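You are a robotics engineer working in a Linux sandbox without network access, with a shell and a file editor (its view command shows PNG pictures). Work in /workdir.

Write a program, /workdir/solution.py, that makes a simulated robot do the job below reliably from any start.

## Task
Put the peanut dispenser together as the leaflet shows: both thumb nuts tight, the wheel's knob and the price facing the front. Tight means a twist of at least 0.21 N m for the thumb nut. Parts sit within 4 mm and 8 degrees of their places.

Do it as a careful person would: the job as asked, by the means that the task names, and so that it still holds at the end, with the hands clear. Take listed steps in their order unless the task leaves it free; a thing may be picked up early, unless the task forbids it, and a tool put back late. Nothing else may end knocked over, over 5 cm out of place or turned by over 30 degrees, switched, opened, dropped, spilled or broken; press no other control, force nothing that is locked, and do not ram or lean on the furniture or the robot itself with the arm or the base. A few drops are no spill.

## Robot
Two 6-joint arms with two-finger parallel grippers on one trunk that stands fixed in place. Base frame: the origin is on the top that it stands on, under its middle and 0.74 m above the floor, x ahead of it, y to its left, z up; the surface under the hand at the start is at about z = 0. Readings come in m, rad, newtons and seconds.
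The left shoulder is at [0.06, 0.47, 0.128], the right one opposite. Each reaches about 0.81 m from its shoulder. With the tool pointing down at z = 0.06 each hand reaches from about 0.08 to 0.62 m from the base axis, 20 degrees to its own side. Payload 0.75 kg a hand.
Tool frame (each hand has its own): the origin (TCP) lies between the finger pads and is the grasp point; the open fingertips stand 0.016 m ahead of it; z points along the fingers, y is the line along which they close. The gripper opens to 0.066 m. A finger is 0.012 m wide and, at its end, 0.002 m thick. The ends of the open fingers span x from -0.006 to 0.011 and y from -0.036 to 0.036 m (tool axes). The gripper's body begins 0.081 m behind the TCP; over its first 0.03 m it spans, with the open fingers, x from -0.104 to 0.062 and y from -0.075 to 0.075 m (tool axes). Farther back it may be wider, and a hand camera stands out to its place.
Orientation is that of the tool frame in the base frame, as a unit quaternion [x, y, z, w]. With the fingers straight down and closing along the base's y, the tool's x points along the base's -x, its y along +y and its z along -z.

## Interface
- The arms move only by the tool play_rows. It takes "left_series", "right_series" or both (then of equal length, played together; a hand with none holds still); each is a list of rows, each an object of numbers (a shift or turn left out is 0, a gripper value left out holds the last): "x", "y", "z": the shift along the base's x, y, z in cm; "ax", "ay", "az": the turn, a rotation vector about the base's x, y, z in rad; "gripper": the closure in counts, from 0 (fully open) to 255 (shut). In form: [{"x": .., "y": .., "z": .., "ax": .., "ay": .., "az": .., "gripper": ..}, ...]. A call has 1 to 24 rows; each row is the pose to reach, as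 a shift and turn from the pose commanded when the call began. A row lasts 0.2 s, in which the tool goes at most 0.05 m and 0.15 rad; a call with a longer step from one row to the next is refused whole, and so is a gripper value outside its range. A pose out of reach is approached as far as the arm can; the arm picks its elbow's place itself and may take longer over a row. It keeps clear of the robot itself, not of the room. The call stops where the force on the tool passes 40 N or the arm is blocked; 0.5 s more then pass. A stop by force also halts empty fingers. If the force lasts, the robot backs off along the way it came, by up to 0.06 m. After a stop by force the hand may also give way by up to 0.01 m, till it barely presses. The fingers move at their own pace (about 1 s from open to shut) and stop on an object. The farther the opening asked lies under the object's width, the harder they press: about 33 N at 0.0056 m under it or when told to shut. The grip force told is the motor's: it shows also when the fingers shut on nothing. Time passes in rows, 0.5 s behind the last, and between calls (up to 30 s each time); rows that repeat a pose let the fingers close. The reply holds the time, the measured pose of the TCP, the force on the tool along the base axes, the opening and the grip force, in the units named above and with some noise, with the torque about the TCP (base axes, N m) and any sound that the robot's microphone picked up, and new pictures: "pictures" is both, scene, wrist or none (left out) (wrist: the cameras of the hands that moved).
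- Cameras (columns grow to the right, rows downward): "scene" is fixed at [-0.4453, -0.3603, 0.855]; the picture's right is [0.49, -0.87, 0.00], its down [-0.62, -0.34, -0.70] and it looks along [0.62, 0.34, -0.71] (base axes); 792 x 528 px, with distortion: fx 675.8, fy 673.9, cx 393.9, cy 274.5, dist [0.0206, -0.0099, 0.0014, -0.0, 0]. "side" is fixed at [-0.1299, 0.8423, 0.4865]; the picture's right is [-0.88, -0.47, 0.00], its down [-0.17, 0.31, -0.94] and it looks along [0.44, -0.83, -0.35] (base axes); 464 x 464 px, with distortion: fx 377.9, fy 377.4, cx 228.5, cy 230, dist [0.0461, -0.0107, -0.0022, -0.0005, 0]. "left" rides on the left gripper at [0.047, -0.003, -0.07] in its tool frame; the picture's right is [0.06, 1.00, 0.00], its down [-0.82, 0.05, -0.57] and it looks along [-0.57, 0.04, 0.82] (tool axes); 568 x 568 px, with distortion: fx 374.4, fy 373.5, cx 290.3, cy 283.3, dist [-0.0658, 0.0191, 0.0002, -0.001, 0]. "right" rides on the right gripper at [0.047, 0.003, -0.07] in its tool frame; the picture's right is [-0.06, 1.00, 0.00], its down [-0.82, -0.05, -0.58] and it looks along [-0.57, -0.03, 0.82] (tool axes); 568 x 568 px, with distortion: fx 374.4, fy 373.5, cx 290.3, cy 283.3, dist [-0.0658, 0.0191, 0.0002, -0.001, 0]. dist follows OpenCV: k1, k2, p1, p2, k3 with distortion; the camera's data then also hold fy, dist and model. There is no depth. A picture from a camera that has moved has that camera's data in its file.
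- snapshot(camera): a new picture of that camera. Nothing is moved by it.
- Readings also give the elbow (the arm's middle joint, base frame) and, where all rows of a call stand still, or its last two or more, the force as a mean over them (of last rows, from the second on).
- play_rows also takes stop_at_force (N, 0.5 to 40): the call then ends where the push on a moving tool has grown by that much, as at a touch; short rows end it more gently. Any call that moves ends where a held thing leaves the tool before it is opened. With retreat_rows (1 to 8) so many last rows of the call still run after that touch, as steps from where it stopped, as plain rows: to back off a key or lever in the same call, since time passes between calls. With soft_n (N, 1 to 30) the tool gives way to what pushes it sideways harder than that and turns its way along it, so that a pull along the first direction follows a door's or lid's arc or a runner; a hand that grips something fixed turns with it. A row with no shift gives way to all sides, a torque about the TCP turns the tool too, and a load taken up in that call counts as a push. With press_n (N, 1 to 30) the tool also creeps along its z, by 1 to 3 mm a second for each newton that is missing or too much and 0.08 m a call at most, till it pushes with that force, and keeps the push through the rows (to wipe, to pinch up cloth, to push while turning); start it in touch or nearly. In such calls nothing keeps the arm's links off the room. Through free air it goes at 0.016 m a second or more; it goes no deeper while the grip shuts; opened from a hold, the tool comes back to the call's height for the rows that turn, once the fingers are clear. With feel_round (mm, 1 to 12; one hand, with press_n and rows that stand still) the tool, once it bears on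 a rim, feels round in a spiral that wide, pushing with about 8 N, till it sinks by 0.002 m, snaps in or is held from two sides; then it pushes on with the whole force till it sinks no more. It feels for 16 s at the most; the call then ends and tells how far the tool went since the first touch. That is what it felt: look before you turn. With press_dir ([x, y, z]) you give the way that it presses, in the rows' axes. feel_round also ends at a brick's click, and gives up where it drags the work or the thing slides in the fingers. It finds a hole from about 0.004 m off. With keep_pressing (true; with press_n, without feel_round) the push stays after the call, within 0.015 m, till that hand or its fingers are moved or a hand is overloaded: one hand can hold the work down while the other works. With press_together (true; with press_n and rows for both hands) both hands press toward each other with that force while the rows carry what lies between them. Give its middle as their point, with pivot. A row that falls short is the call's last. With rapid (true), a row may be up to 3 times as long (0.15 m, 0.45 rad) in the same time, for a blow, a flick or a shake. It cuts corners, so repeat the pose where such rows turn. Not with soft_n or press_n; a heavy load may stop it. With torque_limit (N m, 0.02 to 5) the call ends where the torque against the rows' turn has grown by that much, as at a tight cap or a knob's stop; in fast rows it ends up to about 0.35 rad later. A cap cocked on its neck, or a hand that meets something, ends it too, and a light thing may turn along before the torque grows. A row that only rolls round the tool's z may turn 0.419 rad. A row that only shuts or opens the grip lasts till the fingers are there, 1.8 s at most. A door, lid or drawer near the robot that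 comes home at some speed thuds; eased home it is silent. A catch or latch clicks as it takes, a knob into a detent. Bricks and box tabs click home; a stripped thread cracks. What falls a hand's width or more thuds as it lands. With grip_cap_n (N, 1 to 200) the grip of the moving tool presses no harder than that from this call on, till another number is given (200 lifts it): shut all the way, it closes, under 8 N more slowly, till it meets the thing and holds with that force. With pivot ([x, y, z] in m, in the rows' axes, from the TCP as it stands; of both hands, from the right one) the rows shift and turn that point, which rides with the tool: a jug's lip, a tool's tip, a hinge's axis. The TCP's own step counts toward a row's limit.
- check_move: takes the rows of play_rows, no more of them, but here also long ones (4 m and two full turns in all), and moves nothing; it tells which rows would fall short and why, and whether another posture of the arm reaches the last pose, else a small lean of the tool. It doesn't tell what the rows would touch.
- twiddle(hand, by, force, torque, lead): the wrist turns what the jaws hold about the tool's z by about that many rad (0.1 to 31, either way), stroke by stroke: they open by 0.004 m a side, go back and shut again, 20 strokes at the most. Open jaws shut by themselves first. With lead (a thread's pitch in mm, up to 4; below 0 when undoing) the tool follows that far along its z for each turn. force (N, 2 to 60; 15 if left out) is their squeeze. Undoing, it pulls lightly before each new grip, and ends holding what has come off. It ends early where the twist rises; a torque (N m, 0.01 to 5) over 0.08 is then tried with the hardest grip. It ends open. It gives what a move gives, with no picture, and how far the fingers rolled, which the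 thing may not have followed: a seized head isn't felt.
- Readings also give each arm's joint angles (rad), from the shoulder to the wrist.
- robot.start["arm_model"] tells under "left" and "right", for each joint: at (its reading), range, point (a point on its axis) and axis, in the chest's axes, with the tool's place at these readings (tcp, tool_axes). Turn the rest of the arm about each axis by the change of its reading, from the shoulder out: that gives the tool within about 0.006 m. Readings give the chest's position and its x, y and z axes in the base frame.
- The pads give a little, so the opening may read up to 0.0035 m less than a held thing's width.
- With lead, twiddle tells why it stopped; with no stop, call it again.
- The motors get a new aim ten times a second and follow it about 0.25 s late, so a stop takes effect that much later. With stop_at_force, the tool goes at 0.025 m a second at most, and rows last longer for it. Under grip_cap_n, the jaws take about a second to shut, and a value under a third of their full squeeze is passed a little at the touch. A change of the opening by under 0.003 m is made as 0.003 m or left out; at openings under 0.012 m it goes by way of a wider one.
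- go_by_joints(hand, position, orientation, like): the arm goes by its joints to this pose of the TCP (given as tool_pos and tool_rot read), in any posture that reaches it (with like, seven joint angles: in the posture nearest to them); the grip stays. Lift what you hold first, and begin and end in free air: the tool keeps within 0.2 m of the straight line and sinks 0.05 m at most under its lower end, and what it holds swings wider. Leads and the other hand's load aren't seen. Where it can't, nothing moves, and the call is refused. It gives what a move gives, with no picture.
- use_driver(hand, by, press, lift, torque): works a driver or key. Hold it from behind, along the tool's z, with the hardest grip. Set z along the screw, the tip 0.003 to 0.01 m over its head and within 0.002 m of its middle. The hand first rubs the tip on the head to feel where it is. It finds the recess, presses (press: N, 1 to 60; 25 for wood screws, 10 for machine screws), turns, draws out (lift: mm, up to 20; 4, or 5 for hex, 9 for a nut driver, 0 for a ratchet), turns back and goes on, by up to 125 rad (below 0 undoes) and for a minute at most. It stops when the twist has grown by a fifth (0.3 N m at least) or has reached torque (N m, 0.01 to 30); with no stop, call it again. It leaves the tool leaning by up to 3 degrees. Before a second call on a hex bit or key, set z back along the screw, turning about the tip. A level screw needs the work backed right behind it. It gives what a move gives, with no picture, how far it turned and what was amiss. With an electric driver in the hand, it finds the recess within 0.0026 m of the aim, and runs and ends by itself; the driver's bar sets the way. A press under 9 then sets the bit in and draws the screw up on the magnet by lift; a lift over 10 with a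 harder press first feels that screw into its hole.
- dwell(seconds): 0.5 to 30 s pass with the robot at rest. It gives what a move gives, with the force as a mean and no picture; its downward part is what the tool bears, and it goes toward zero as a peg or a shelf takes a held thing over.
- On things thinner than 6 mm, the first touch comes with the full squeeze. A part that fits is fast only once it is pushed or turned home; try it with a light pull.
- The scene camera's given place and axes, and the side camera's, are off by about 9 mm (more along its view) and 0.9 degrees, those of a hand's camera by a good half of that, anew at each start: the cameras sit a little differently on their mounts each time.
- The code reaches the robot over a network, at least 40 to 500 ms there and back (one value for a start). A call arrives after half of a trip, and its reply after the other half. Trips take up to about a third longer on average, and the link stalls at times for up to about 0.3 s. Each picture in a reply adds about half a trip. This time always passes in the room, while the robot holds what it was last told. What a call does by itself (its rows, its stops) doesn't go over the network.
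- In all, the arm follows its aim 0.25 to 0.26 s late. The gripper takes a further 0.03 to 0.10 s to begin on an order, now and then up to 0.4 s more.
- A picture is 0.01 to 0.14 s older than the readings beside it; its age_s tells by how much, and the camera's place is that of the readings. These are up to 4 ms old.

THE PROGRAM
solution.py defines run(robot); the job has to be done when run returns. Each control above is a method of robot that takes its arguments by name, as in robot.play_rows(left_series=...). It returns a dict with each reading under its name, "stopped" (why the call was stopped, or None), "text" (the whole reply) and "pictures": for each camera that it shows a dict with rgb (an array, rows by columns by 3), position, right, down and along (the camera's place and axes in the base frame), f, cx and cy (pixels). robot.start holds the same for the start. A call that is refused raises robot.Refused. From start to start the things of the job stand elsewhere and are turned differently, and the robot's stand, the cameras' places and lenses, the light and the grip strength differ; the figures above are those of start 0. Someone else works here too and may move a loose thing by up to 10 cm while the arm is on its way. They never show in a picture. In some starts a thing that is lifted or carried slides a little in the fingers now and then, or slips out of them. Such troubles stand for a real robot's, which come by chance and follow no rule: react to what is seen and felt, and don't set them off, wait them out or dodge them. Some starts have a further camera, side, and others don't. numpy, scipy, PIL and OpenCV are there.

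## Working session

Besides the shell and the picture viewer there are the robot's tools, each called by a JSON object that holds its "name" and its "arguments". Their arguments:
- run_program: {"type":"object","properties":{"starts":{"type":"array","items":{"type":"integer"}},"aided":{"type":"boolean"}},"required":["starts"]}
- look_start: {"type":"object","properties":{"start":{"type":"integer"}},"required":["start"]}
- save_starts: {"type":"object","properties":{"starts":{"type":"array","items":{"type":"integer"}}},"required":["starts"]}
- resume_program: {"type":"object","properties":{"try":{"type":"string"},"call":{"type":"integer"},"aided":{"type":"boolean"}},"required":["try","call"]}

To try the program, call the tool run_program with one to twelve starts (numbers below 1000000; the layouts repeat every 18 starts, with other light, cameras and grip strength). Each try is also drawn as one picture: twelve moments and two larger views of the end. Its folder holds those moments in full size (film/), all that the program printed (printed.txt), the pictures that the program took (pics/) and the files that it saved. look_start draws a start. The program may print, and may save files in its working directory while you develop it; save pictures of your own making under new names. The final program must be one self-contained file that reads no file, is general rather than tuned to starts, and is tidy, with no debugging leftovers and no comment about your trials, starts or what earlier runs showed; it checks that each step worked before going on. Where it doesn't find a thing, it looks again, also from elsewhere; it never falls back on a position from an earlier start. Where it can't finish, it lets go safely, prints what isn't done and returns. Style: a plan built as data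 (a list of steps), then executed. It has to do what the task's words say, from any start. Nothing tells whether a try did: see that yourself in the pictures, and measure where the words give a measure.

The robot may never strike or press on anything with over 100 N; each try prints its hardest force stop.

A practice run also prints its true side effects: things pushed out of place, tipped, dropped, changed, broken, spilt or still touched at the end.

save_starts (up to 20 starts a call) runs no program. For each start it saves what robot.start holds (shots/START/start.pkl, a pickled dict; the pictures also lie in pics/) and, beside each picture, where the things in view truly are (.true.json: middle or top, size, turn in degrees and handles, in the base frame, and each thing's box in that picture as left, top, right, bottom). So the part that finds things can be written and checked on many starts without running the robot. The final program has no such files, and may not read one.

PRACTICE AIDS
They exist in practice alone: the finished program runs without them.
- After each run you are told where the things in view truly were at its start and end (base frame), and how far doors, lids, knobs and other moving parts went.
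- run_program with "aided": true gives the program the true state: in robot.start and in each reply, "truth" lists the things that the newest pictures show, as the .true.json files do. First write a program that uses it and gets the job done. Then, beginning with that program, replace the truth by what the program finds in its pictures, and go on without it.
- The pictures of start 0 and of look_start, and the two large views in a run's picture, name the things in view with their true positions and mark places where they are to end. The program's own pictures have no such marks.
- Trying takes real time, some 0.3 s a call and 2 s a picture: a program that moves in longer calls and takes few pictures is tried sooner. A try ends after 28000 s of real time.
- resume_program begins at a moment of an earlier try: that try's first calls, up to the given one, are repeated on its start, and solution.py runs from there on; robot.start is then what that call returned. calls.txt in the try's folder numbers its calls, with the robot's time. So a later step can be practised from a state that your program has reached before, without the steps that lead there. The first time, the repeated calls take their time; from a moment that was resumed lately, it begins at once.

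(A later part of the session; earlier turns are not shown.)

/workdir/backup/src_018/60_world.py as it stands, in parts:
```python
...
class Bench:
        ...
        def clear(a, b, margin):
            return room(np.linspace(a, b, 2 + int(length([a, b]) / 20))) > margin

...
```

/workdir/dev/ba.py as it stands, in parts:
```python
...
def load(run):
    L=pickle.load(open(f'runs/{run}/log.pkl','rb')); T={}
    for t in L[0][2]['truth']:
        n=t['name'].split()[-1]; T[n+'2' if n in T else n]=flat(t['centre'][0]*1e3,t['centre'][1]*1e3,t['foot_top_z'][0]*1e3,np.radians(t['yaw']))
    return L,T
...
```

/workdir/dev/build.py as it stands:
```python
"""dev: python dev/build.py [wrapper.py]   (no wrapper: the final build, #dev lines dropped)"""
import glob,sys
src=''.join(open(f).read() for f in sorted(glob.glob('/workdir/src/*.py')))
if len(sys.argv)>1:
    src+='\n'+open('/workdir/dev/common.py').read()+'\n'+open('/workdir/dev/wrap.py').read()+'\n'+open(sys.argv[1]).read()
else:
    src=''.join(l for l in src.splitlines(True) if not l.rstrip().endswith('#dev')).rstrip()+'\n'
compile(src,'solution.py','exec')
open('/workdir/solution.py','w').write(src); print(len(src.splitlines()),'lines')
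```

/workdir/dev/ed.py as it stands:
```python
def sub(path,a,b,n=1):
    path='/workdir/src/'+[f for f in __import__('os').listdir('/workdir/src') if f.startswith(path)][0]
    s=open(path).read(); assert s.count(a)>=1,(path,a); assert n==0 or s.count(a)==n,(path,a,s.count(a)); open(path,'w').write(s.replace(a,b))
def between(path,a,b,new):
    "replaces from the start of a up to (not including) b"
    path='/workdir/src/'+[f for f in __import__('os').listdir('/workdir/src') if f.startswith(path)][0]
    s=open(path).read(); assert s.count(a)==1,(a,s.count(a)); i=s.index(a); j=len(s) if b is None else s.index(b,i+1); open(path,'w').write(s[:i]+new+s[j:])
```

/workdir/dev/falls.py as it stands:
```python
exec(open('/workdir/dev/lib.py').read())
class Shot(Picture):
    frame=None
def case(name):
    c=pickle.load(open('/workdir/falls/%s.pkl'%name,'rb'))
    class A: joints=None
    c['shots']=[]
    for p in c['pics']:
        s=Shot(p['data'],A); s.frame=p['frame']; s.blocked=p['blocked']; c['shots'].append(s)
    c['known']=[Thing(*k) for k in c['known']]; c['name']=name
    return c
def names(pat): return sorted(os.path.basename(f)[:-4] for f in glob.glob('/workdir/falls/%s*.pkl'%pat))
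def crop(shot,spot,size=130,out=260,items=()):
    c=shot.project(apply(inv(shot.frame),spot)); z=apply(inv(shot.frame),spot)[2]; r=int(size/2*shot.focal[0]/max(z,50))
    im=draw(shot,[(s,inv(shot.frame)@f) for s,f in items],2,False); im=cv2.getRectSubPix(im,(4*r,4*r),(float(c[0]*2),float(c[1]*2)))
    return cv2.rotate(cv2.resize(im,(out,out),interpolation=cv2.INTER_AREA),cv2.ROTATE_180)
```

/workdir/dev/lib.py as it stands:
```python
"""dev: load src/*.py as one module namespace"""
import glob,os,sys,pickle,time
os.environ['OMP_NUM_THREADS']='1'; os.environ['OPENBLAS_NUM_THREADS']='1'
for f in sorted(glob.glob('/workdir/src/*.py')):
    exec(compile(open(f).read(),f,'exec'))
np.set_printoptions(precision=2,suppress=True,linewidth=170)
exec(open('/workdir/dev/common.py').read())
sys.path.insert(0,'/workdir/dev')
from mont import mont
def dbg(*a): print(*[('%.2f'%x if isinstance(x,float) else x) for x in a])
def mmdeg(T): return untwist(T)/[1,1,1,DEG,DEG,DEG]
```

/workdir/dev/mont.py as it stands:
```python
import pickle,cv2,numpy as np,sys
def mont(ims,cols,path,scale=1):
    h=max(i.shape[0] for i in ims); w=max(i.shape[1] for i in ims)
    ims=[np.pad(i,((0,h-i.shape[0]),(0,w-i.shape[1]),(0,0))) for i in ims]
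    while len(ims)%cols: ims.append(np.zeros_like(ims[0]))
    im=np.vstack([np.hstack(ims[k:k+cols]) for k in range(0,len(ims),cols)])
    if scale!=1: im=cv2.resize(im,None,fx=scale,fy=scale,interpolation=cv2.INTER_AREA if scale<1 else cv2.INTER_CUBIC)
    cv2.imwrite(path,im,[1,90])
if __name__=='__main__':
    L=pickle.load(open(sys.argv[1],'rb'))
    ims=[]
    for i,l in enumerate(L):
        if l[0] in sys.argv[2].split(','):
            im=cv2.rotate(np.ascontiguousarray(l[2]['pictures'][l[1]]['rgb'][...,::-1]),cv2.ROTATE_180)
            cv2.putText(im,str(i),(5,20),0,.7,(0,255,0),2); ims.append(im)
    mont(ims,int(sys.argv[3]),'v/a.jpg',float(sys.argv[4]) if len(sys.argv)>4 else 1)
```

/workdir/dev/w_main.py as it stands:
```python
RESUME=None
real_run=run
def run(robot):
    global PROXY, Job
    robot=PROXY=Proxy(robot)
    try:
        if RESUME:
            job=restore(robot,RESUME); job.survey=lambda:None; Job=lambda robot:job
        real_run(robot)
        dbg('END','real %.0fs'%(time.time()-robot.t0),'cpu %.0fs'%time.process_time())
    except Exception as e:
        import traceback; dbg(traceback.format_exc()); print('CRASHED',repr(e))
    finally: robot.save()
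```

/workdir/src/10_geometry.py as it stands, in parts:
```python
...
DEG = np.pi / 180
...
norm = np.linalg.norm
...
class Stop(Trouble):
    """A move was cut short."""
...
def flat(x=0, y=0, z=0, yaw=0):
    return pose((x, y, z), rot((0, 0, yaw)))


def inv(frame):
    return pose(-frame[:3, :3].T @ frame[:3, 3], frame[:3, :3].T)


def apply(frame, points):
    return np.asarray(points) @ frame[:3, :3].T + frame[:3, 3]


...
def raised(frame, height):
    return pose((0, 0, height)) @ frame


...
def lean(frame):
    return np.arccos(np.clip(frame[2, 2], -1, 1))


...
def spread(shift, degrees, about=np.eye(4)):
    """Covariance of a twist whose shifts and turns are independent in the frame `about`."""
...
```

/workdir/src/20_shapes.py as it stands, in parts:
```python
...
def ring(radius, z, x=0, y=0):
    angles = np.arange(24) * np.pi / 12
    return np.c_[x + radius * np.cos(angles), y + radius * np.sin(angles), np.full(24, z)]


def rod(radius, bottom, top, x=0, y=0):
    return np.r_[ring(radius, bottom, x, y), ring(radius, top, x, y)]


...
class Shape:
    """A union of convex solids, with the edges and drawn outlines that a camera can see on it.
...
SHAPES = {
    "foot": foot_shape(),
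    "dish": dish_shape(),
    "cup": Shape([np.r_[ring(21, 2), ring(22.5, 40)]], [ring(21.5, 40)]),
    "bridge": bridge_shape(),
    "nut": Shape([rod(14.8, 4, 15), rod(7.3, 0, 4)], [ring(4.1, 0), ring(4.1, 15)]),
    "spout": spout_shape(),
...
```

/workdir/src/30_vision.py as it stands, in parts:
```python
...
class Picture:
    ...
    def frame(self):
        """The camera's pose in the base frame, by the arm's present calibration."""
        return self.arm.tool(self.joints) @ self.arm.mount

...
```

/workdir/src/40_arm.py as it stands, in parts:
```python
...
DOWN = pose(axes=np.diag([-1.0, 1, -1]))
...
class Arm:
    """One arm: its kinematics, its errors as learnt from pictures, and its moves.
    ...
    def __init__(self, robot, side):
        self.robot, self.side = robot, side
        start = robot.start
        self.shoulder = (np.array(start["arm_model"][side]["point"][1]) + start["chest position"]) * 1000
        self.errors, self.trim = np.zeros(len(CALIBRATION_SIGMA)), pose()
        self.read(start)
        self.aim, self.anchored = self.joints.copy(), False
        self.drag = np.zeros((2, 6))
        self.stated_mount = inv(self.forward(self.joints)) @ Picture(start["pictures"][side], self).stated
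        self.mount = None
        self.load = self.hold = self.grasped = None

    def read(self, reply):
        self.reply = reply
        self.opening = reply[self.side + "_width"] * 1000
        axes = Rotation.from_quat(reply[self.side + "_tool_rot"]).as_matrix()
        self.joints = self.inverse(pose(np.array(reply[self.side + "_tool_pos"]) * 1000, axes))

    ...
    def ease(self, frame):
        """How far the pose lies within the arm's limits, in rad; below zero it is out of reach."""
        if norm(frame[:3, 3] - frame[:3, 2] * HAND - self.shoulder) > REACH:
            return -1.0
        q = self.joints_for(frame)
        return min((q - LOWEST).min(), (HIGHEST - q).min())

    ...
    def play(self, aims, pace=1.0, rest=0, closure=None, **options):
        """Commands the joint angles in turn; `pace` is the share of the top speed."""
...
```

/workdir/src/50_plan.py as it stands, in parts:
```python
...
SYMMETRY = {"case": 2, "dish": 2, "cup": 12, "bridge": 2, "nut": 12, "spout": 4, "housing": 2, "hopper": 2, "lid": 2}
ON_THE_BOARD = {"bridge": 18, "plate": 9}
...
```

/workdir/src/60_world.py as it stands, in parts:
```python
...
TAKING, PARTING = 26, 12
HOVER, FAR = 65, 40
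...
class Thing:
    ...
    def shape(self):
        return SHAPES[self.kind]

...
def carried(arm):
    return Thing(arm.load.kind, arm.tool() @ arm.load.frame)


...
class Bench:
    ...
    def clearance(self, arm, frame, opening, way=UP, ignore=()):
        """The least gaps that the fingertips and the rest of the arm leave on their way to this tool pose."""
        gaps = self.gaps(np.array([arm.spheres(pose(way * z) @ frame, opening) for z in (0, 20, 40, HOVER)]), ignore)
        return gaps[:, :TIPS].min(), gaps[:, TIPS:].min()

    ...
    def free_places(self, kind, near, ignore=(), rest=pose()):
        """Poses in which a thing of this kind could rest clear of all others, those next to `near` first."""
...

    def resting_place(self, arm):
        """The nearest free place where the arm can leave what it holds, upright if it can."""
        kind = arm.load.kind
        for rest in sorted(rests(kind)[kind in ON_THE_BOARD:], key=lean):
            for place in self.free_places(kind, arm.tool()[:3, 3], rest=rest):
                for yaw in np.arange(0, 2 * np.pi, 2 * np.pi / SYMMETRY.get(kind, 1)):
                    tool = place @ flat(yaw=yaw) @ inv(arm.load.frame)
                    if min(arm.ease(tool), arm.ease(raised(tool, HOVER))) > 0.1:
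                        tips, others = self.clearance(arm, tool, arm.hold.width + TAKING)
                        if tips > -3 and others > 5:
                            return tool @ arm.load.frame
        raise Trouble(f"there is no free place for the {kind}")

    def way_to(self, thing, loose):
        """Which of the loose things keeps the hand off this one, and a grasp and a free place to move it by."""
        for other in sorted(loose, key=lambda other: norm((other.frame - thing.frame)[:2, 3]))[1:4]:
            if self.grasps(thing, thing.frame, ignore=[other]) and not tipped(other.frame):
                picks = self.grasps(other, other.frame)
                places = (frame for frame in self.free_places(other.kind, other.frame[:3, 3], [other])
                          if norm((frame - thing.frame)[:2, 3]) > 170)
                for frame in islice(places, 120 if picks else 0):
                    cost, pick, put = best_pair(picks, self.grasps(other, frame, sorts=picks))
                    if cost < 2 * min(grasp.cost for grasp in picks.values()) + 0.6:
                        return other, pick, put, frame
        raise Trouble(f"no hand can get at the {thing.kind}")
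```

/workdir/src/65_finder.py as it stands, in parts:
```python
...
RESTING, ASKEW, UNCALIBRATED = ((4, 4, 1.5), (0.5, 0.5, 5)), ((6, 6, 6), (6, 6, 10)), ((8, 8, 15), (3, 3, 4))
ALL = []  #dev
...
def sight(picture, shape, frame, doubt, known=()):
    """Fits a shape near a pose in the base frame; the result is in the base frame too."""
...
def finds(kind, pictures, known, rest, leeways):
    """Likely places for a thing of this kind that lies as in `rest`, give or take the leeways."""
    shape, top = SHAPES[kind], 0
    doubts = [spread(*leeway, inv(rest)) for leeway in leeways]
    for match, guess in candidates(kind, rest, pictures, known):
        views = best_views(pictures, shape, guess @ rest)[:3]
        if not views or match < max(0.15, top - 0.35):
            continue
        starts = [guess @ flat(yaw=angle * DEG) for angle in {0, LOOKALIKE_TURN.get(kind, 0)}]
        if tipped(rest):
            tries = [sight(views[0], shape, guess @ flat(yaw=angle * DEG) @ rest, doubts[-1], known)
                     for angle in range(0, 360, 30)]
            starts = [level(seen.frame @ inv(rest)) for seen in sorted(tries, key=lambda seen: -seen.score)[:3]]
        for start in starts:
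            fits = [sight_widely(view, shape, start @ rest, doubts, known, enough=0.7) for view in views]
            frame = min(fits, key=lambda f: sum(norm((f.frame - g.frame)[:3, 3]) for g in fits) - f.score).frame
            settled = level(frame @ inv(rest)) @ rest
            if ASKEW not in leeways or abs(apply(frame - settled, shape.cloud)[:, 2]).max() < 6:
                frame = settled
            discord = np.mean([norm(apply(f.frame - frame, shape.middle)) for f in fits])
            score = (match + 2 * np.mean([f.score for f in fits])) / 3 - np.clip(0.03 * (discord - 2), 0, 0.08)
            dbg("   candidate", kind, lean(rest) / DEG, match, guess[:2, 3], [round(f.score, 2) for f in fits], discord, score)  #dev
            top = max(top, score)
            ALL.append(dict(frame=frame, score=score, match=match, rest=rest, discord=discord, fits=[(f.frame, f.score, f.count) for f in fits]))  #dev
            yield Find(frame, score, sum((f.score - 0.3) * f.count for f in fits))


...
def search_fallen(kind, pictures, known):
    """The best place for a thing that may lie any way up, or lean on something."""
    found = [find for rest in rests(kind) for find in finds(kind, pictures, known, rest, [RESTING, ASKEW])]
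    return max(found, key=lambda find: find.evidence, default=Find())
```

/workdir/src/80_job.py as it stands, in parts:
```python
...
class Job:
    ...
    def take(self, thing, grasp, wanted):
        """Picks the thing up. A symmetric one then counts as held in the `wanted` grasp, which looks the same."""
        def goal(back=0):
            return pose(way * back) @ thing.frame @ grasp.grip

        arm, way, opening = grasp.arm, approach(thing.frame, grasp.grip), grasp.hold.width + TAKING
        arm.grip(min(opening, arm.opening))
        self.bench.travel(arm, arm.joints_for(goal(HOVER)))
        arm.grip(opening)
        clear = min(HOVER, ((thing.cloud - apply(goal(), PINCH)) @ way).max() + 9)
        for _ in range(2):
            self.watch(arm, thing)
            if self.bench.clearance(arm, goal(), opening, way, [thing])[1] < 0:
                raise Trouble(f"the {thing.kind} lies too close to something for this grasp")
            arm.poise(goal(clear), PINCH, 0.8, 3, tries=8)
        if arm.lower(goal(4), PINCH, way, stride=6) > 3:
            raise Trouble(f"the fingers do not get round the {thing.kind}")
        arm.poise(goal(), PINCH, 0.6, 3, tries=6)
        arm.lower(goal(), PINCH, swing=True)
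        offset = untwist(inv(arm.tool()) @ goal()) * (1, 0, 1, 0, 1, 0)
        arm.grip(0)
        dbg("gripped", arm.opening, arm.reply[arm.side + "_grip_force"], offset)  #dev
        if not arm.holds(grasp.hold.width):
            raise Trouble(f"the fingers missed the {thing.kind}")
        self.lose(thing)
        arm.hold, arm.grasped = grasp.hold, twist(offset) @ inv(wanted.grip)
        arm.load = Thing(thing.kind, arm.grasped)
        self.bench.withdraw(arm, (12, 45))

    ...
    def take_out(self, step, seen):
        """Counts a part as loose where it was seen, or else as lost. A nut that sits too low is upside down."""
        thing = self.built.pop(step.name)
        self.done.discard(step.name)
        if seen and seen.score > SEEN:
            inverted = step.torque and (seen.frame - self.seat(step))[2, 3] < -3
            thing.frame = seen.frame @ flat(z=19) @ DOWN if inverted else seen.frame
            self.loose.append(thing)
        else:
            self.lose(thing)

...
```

View /workdir/v/a.jpg

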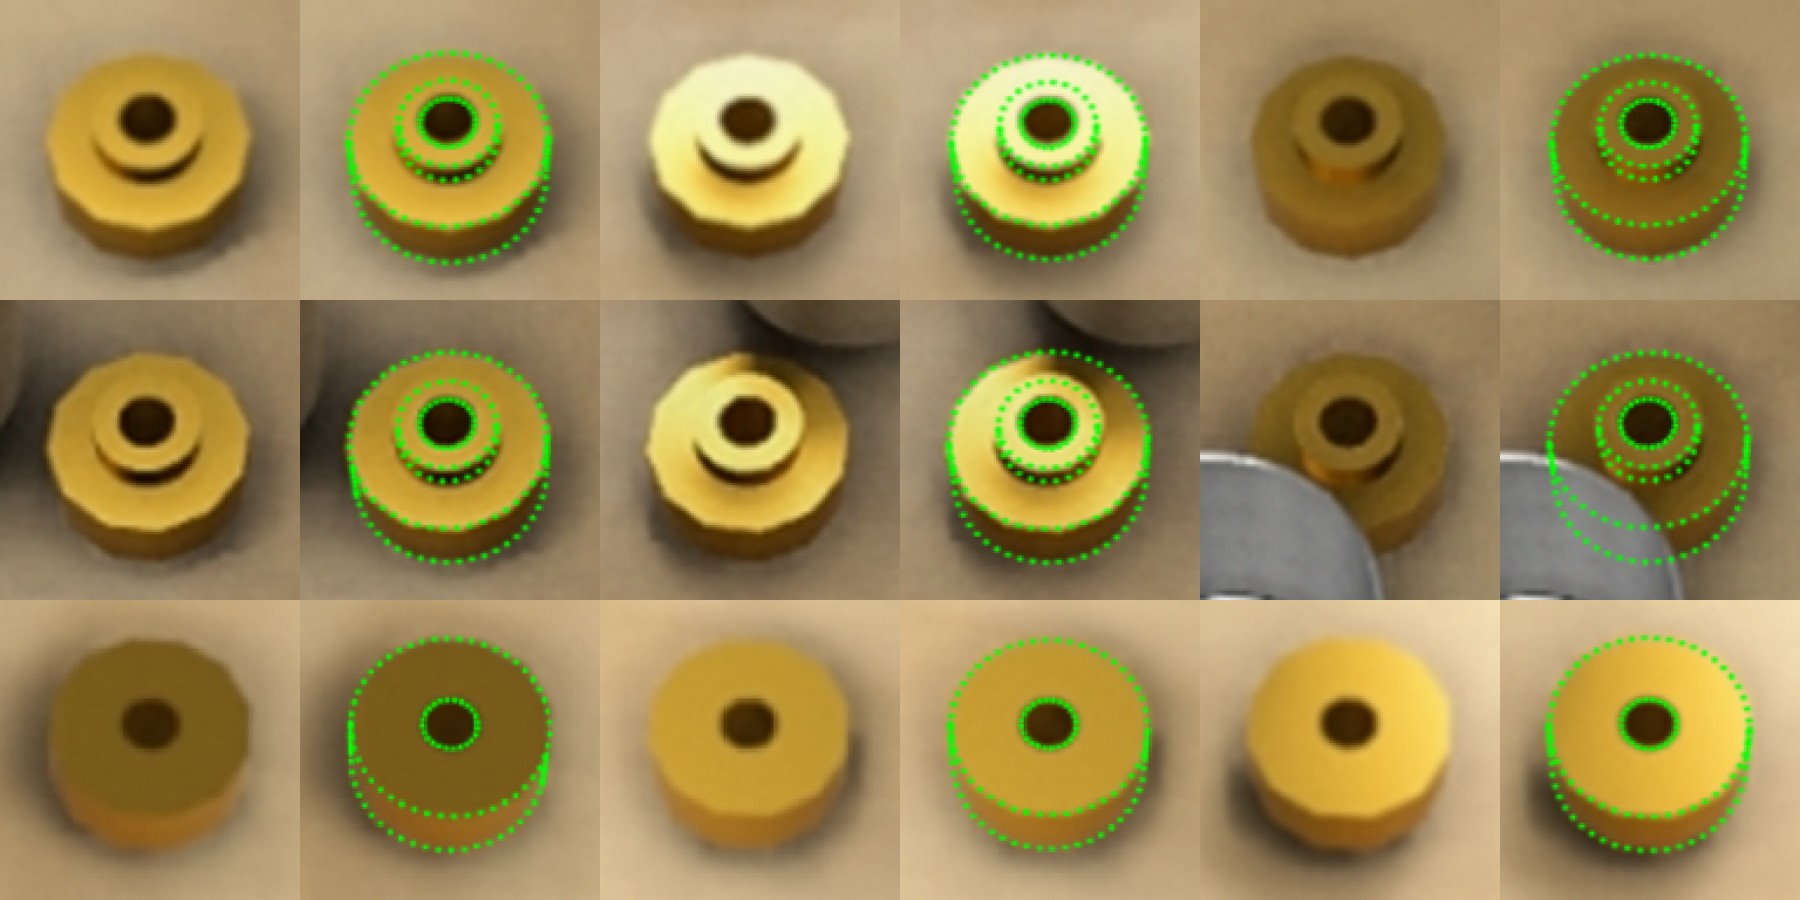

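```bash
cd /workdir && cat > /tmp/v.py <<'E'
exec(open('/workdir/dev/falls.py').read())
def dbg(*a): pass
data=[]
for n in ['nut_022_06','nut_022_04','nut_022_03','nut_022_08','nut_022_09','nut_022_01','nut_022_05','nut_022_07','nut_022_00']:
    c=case(n); f=search_fallen('nut',c['shots'],c['known'])
    data+=[(lean(f.frame)>1,s,f.frame,c['known']) for s in c['shots'][3:6]]
for r in (7.3,7.7,8,8.3):
    row=[]
    for h in (4,4.5,5,5.5):
        sh=Shape([rod(14.8,h,15),rod(r,0,h)],[ring(4.1,0),ring(4.1,15)])
        sc=[(fl,sight(s,sh,f,spread(2,1),k).score) for fl,s,f,k in data]
        row.append('%.3f/%.3f'%(np.mean([x for fl,x in sc if fl]),np.mean([x for fl,x in sc if not fl])))
    print(r,row)
E
python /tmp/v.py
```

```text
7.3 ['0.730/0.838', '0.752/0.848', '0.767/0.852', '0.772/0.850']
7.7 ['0.777/0.838', '0.804/0.848', '0.821/0.852', '0.823/0.850']
8 ['0.798/0.837', '0.824/0.848', '0.838/0.852', '0.837/0.850']
8.3 ['0.793/0.838', '0.813/0.848', '0.820/0.852', '0.815/0.850']
```

```bash
cd /workdir && python - <<'E'
exec(open('dev/ed.py').read())
sub('20','Shape([rod(14.8, 4, 15), rod(7.3, 0, 4)]','Shape([rod(14.8, 5, 15), rod(8, 0, 5)]')
between('60','    def resting_place','    def way_to','''    def resting_place(self, arm):
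        """The nearest free place where the arm can stand what it holds upright, or else the place it came from."""
        kind = arm.load.kind
        for place in self.free_places(kind, arm.tool()[:3, 3]):
            for yaw in np.arange(0, 2 * np.pi, 2 * np.pi / SYMMETRY.get(kind, 1)):
                tool = place @ flat(yaw=yaw) @ inv(arm.load.frame)
                if min(arm.ease(tool), arm.ease(raised(tool, HOVER))) > 0.1:
                    tips, others = self.clearance(arm, tool, arm.hold.width + TAKING)
                    if tips > -3 and others > 5:
                        return tool @ arm.load.frame
        return arm.origin

''')
sub('40','self.load = self.hold = self.grasped = None','self.load = self.hold = self.grasped = self.origin = None')
sub('80','''        arm.load = Thing(thing.kind, arm.grasped)
''','''        arm.load, arm.origin = Thing(thing.kind, arm.grasped), arm.tool() @ arm.grasped
''')
sub('80','seen.frame @ flat(z=19) @ DOWN','seen.frame @ flat(z=20) @ DOWN')
E
cat > dev/t27.py <<'E'
exec(open('/workdir/dev/falls.py').read())
def dbg(*a): pass
res={}
for n in [n for pat in sys.argv[2:] for n in names(pat)]:
    c=case(n)
    if len(c['shots'])<3: continue
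    known=[t for t in c['known'] if t.kind!='board' or c['kind'] not in ON_THE_BOARD]
    def hypos(pics):
        ALL.clear(); search_fallen(c['kind'],pics,known); return list(ALL)
    t0=time.time(); res[n]=dict(truth=c['truth'],far=hypos(c['shots'][:3]),near=hypos(c['shots'][:6]) if len(c['shots'])==6 else None,t=time.time()-t0)
    pickle.dump(res,open(sys.argv[1],'wb'))
E
cat > dev/t28.py <<'E'
exec(open('/workdir/dev/lib.py').read())
res={}
for f in glob.glob('/tmp/h?.pkl'): res.update(pickle.load(open(f,'rb')))
ok=0; B,P=map(float,sys.argv[1:3])
ev=lambda h:sum((s-B)*c**P for _,s,c in h['fits'])
for n,r in sorted(res.items()):
  for key in ('far','near'):
    if not r[key]: continue
    kind=n.split('_')[0]; t=r['truth']; hs=sorted(r[key],key=lambda h:-ev(h)); mid=lambda h:apply(h['frame'],SHAPES[kind].middle)
    hs=hs[:1]+[h for h in hs if abs(lean(h['frame'])-lean(hs[0]['frame']))>0.2 or norm(mid(h)-mid(hs[0]))>20][:1]
    off=lambda h: norm(mid(h)-np.array(t['centre'])*1000) if t else -1
    tl=t['tilt'] if t and kind!='wheel' else 0 if t else 180
    if n in('cup_022_04','housing_022_07'): off=lambda h:0
    if abs(lean(hs[0]['frame'])/DEG-tl)<4 and off(hs[0])<15 and hs[0]['score']>0.55 and not(len(hs)>1 and ev(hs[1])>0.87*ev(hs[0])): ok+=1; continue
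    print(n.replace('_022',''),key,'T%s'%tl,' || '.join('lean%3.0f z%3.0f sc%.2f s%.2f n%3.0f v%d E%4.0f off%3.0f'%(lean(h['frame'])/DEG,apply(h['frame'],SHAPES[kind].cloud)[:,2].min(),h['score'],np.mean([s for _,s,_ in h['fits']]),np.mean([c for *_,c in h['fits']]),len(h['fits']),ev(h),off(h)) for h in hs))
print(ok,'plain')
E
rm /tmp/h?.pkl; (python dev/t27.py /tmp/h1.pkl spout hopper plate > /tmp/o1 2>&1 &) ; python dev/t27.py /tmp/h2.pkl cup nut housing wheel bridge dish lid > /tmp/o2 2>&1; while pgrep -f "dev/t27.py /tmp/h1" >/dev/null; do sleep 5; done; cat /tmp/o1 /tmp/o2; python dev/t28.py 0.3 1
```

```text
Still running in the background as job /tmp/bash_jobs.1000/8630fca6ce41 (pid 9243).
```

```bash
cd /workdir; cat /tmp/bash_jobs.1000/8630fca6ce41/stdout /tmp/bash_jobs.1000/8630fca6ce41/stderr
```

```text
bridge_02 far T164 lean 17 z -1 sc0.43 s0.65 n703 v3 E 757 off  9 || lean  4 z-10 sc0.41 s0.65 n649 v3 E 677 off 23
cup_00 far T88 lean 98 z -8 sc0.62 s0.62 n190 v3 E 182 off  6 || lean173 z 15 sc0.39 s0.53 n105 v3 E  71 off126
cup_06 far T88 lean 83 z-15 sc0.63 s0.69 n162 v3 E 189 off 17 || lean 96 z  1 sc0.67 s0.81 n152 v1 E  78 off575
cup_07 far T88 lean 98 z -8 sc0.67 s0.61 n199 v3 E 182 off  8 || lean 88 z  0 sc0.46 s0.48 n123 v1 E  22 off491
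cup_09 far T88 lean 83 z -7 sc0.59 s0.65 n194 v3 E 203 off 17 || lean 89 z  8 sc0.58 s0.64 n121 v3 E 120 off  8
cup_10 far T81 lean 88 z  0 sc0.52 s0.69 n163 v3 E 188 off  7 || lean172 z  0 sc0.42 s0.53 n 98 v3 E  73 off  7
hopper_03 far T93 lean101 z-19 sc0.31 s0.29 n288 v1 E  -2 off456 || lean171 z -4 sc0.25 s0.26 n324 v2 E -18 off 37
hopper_10 far T0 lean  0 z  0 sc0.59 s0.63 n549 v3 E 545 off  7 || lean 79 z  3 sc0.45 s0.59 n619 v3 E 529 off 13
housing_03 far T90 lean 90 z  0 sc0.81 s0.80 n328 v3 E 493 off  3 || lean169 z  2 sc0.44 s0.64 n446 v3 E 433 off109
nut_06 far T180 lean180 z  0 sc0.78 s0.74 n121 v3 E 159 off -1 || lean  0 z  5 sc0.85 s0.87 n 90 v3 E 153 off -1
nut_10 far T0 lean180 z  0 sc0.79 s0.71 n128 v3 E 156 off 58 || lean  0 z  5 sc0.81 s0.81 n102 v3 E 155 off  1
nut_10 near T0 lean180 z  0 sc0.84 s0.78 n149 v3 E 213 off 58 || lean  0 z  5 sc0.80 s0.80 n106 v3 E 160 off  2
plate_05 far T85 lean 90 z  0 sc0.53 s0.72 n175 v3 E 209 off  6 || lean  0 z  9 sc0.31 s0.47 n161 v3 E 113 off 31
178 plain
```

```bash
cd /workdir && python - <<'E'
exec(open('dev/ed.py').read())
sub('65','if ASKEW not in leeways or abs(apply(frame - settled, shape.cloud)[:, 2]).max() < 6:','if ASKEW not in leeways or apply(frame - settled, shape.cloud)[:, 2].max() < 6:')
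E
cat > dev/w_fall.py <<'E'
# dev experiment: the whole job, with three parts let fall on purpose
rng=np.random.default_rng(int(time.time()*1000)%100000)
FALLS=set(rng.choice(['cup','nut','spout','housing','wheel','hopper','lid','dish','bridge','hopper','spout'],3,replace=False).tolist())
plain_sweep=Arm.sweep
def sweep(self,q):
    far=norm((self.tool(q)-self.tool())[:3,3])
    if self.load and self.load.kind in FALLS and far>40:
        FALLS.discard(self.load.kind)
        share=min(1,rng.uniform(15,60)/far) if rng.random()<0.75 else rng.uniform(0.2,0.8)
        self.play([self.aim+(q-self.aim)*share],0.5,closure=0,rest=2)
        dbg('FELL',self.load.kind,carried(self).frame[:3,3])
        raise Stop('let fall')
    plain_sweep(self,q)
Arm.sweep=sweep
E
cat dev/w_main.py >> dev/w_fall.py; python dev/build.py dev/w_fall.py; cp -r src backup/src_023; cat /tmp/s.py
```

```text
2165 lines
import glob,re,sys,collections,numpy as np
np.set_printoptions(precision=1,suppress=True,linewidth=200)
R=collections.defaultdict(list)
for f in sorted(glob.glob('runs/%s_*/dbg.txt'%sys.argv[1])):
    at=None
    for l in open(f):
        if 'FETCH' in l: side=[w for w in l.split()[4:] if w in('left','right')][-1]; at=None
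        m=re.search(r'ATTEMPT .*\] \[(.*)\]',l)
        if m: rc=[float(x) for x in m[1].split()]
        m=re.search(r'   at \[(.*)\]',l)
        if m: at=[float(x) for x in m[1].split()]
        if '] placed' in l and at:
            p=[float(x) for x in re.search(r'\[([^\[]*)\]$',l.strip())[1].split()]
            R[l.split()[3],side].append(rc[:2]+at[:2]+p[:2]+[int(f.split('start')[1].split('/')[0])]); at=None
print('foot frame: outward for the right arm is (-0.86, 0.5), for the left (0.9, 0.43);  columns: attempt xy | last aim xy | placed xy')
for k,v in R.items():
    v=np.array(v); print(k,len(v),'mean',v[:,:6].mean(0),'sd',v[:,:6].std(0))
for k in [('cup','right'),('lid','right')]: print(k); print(np.array(R[k]))
```

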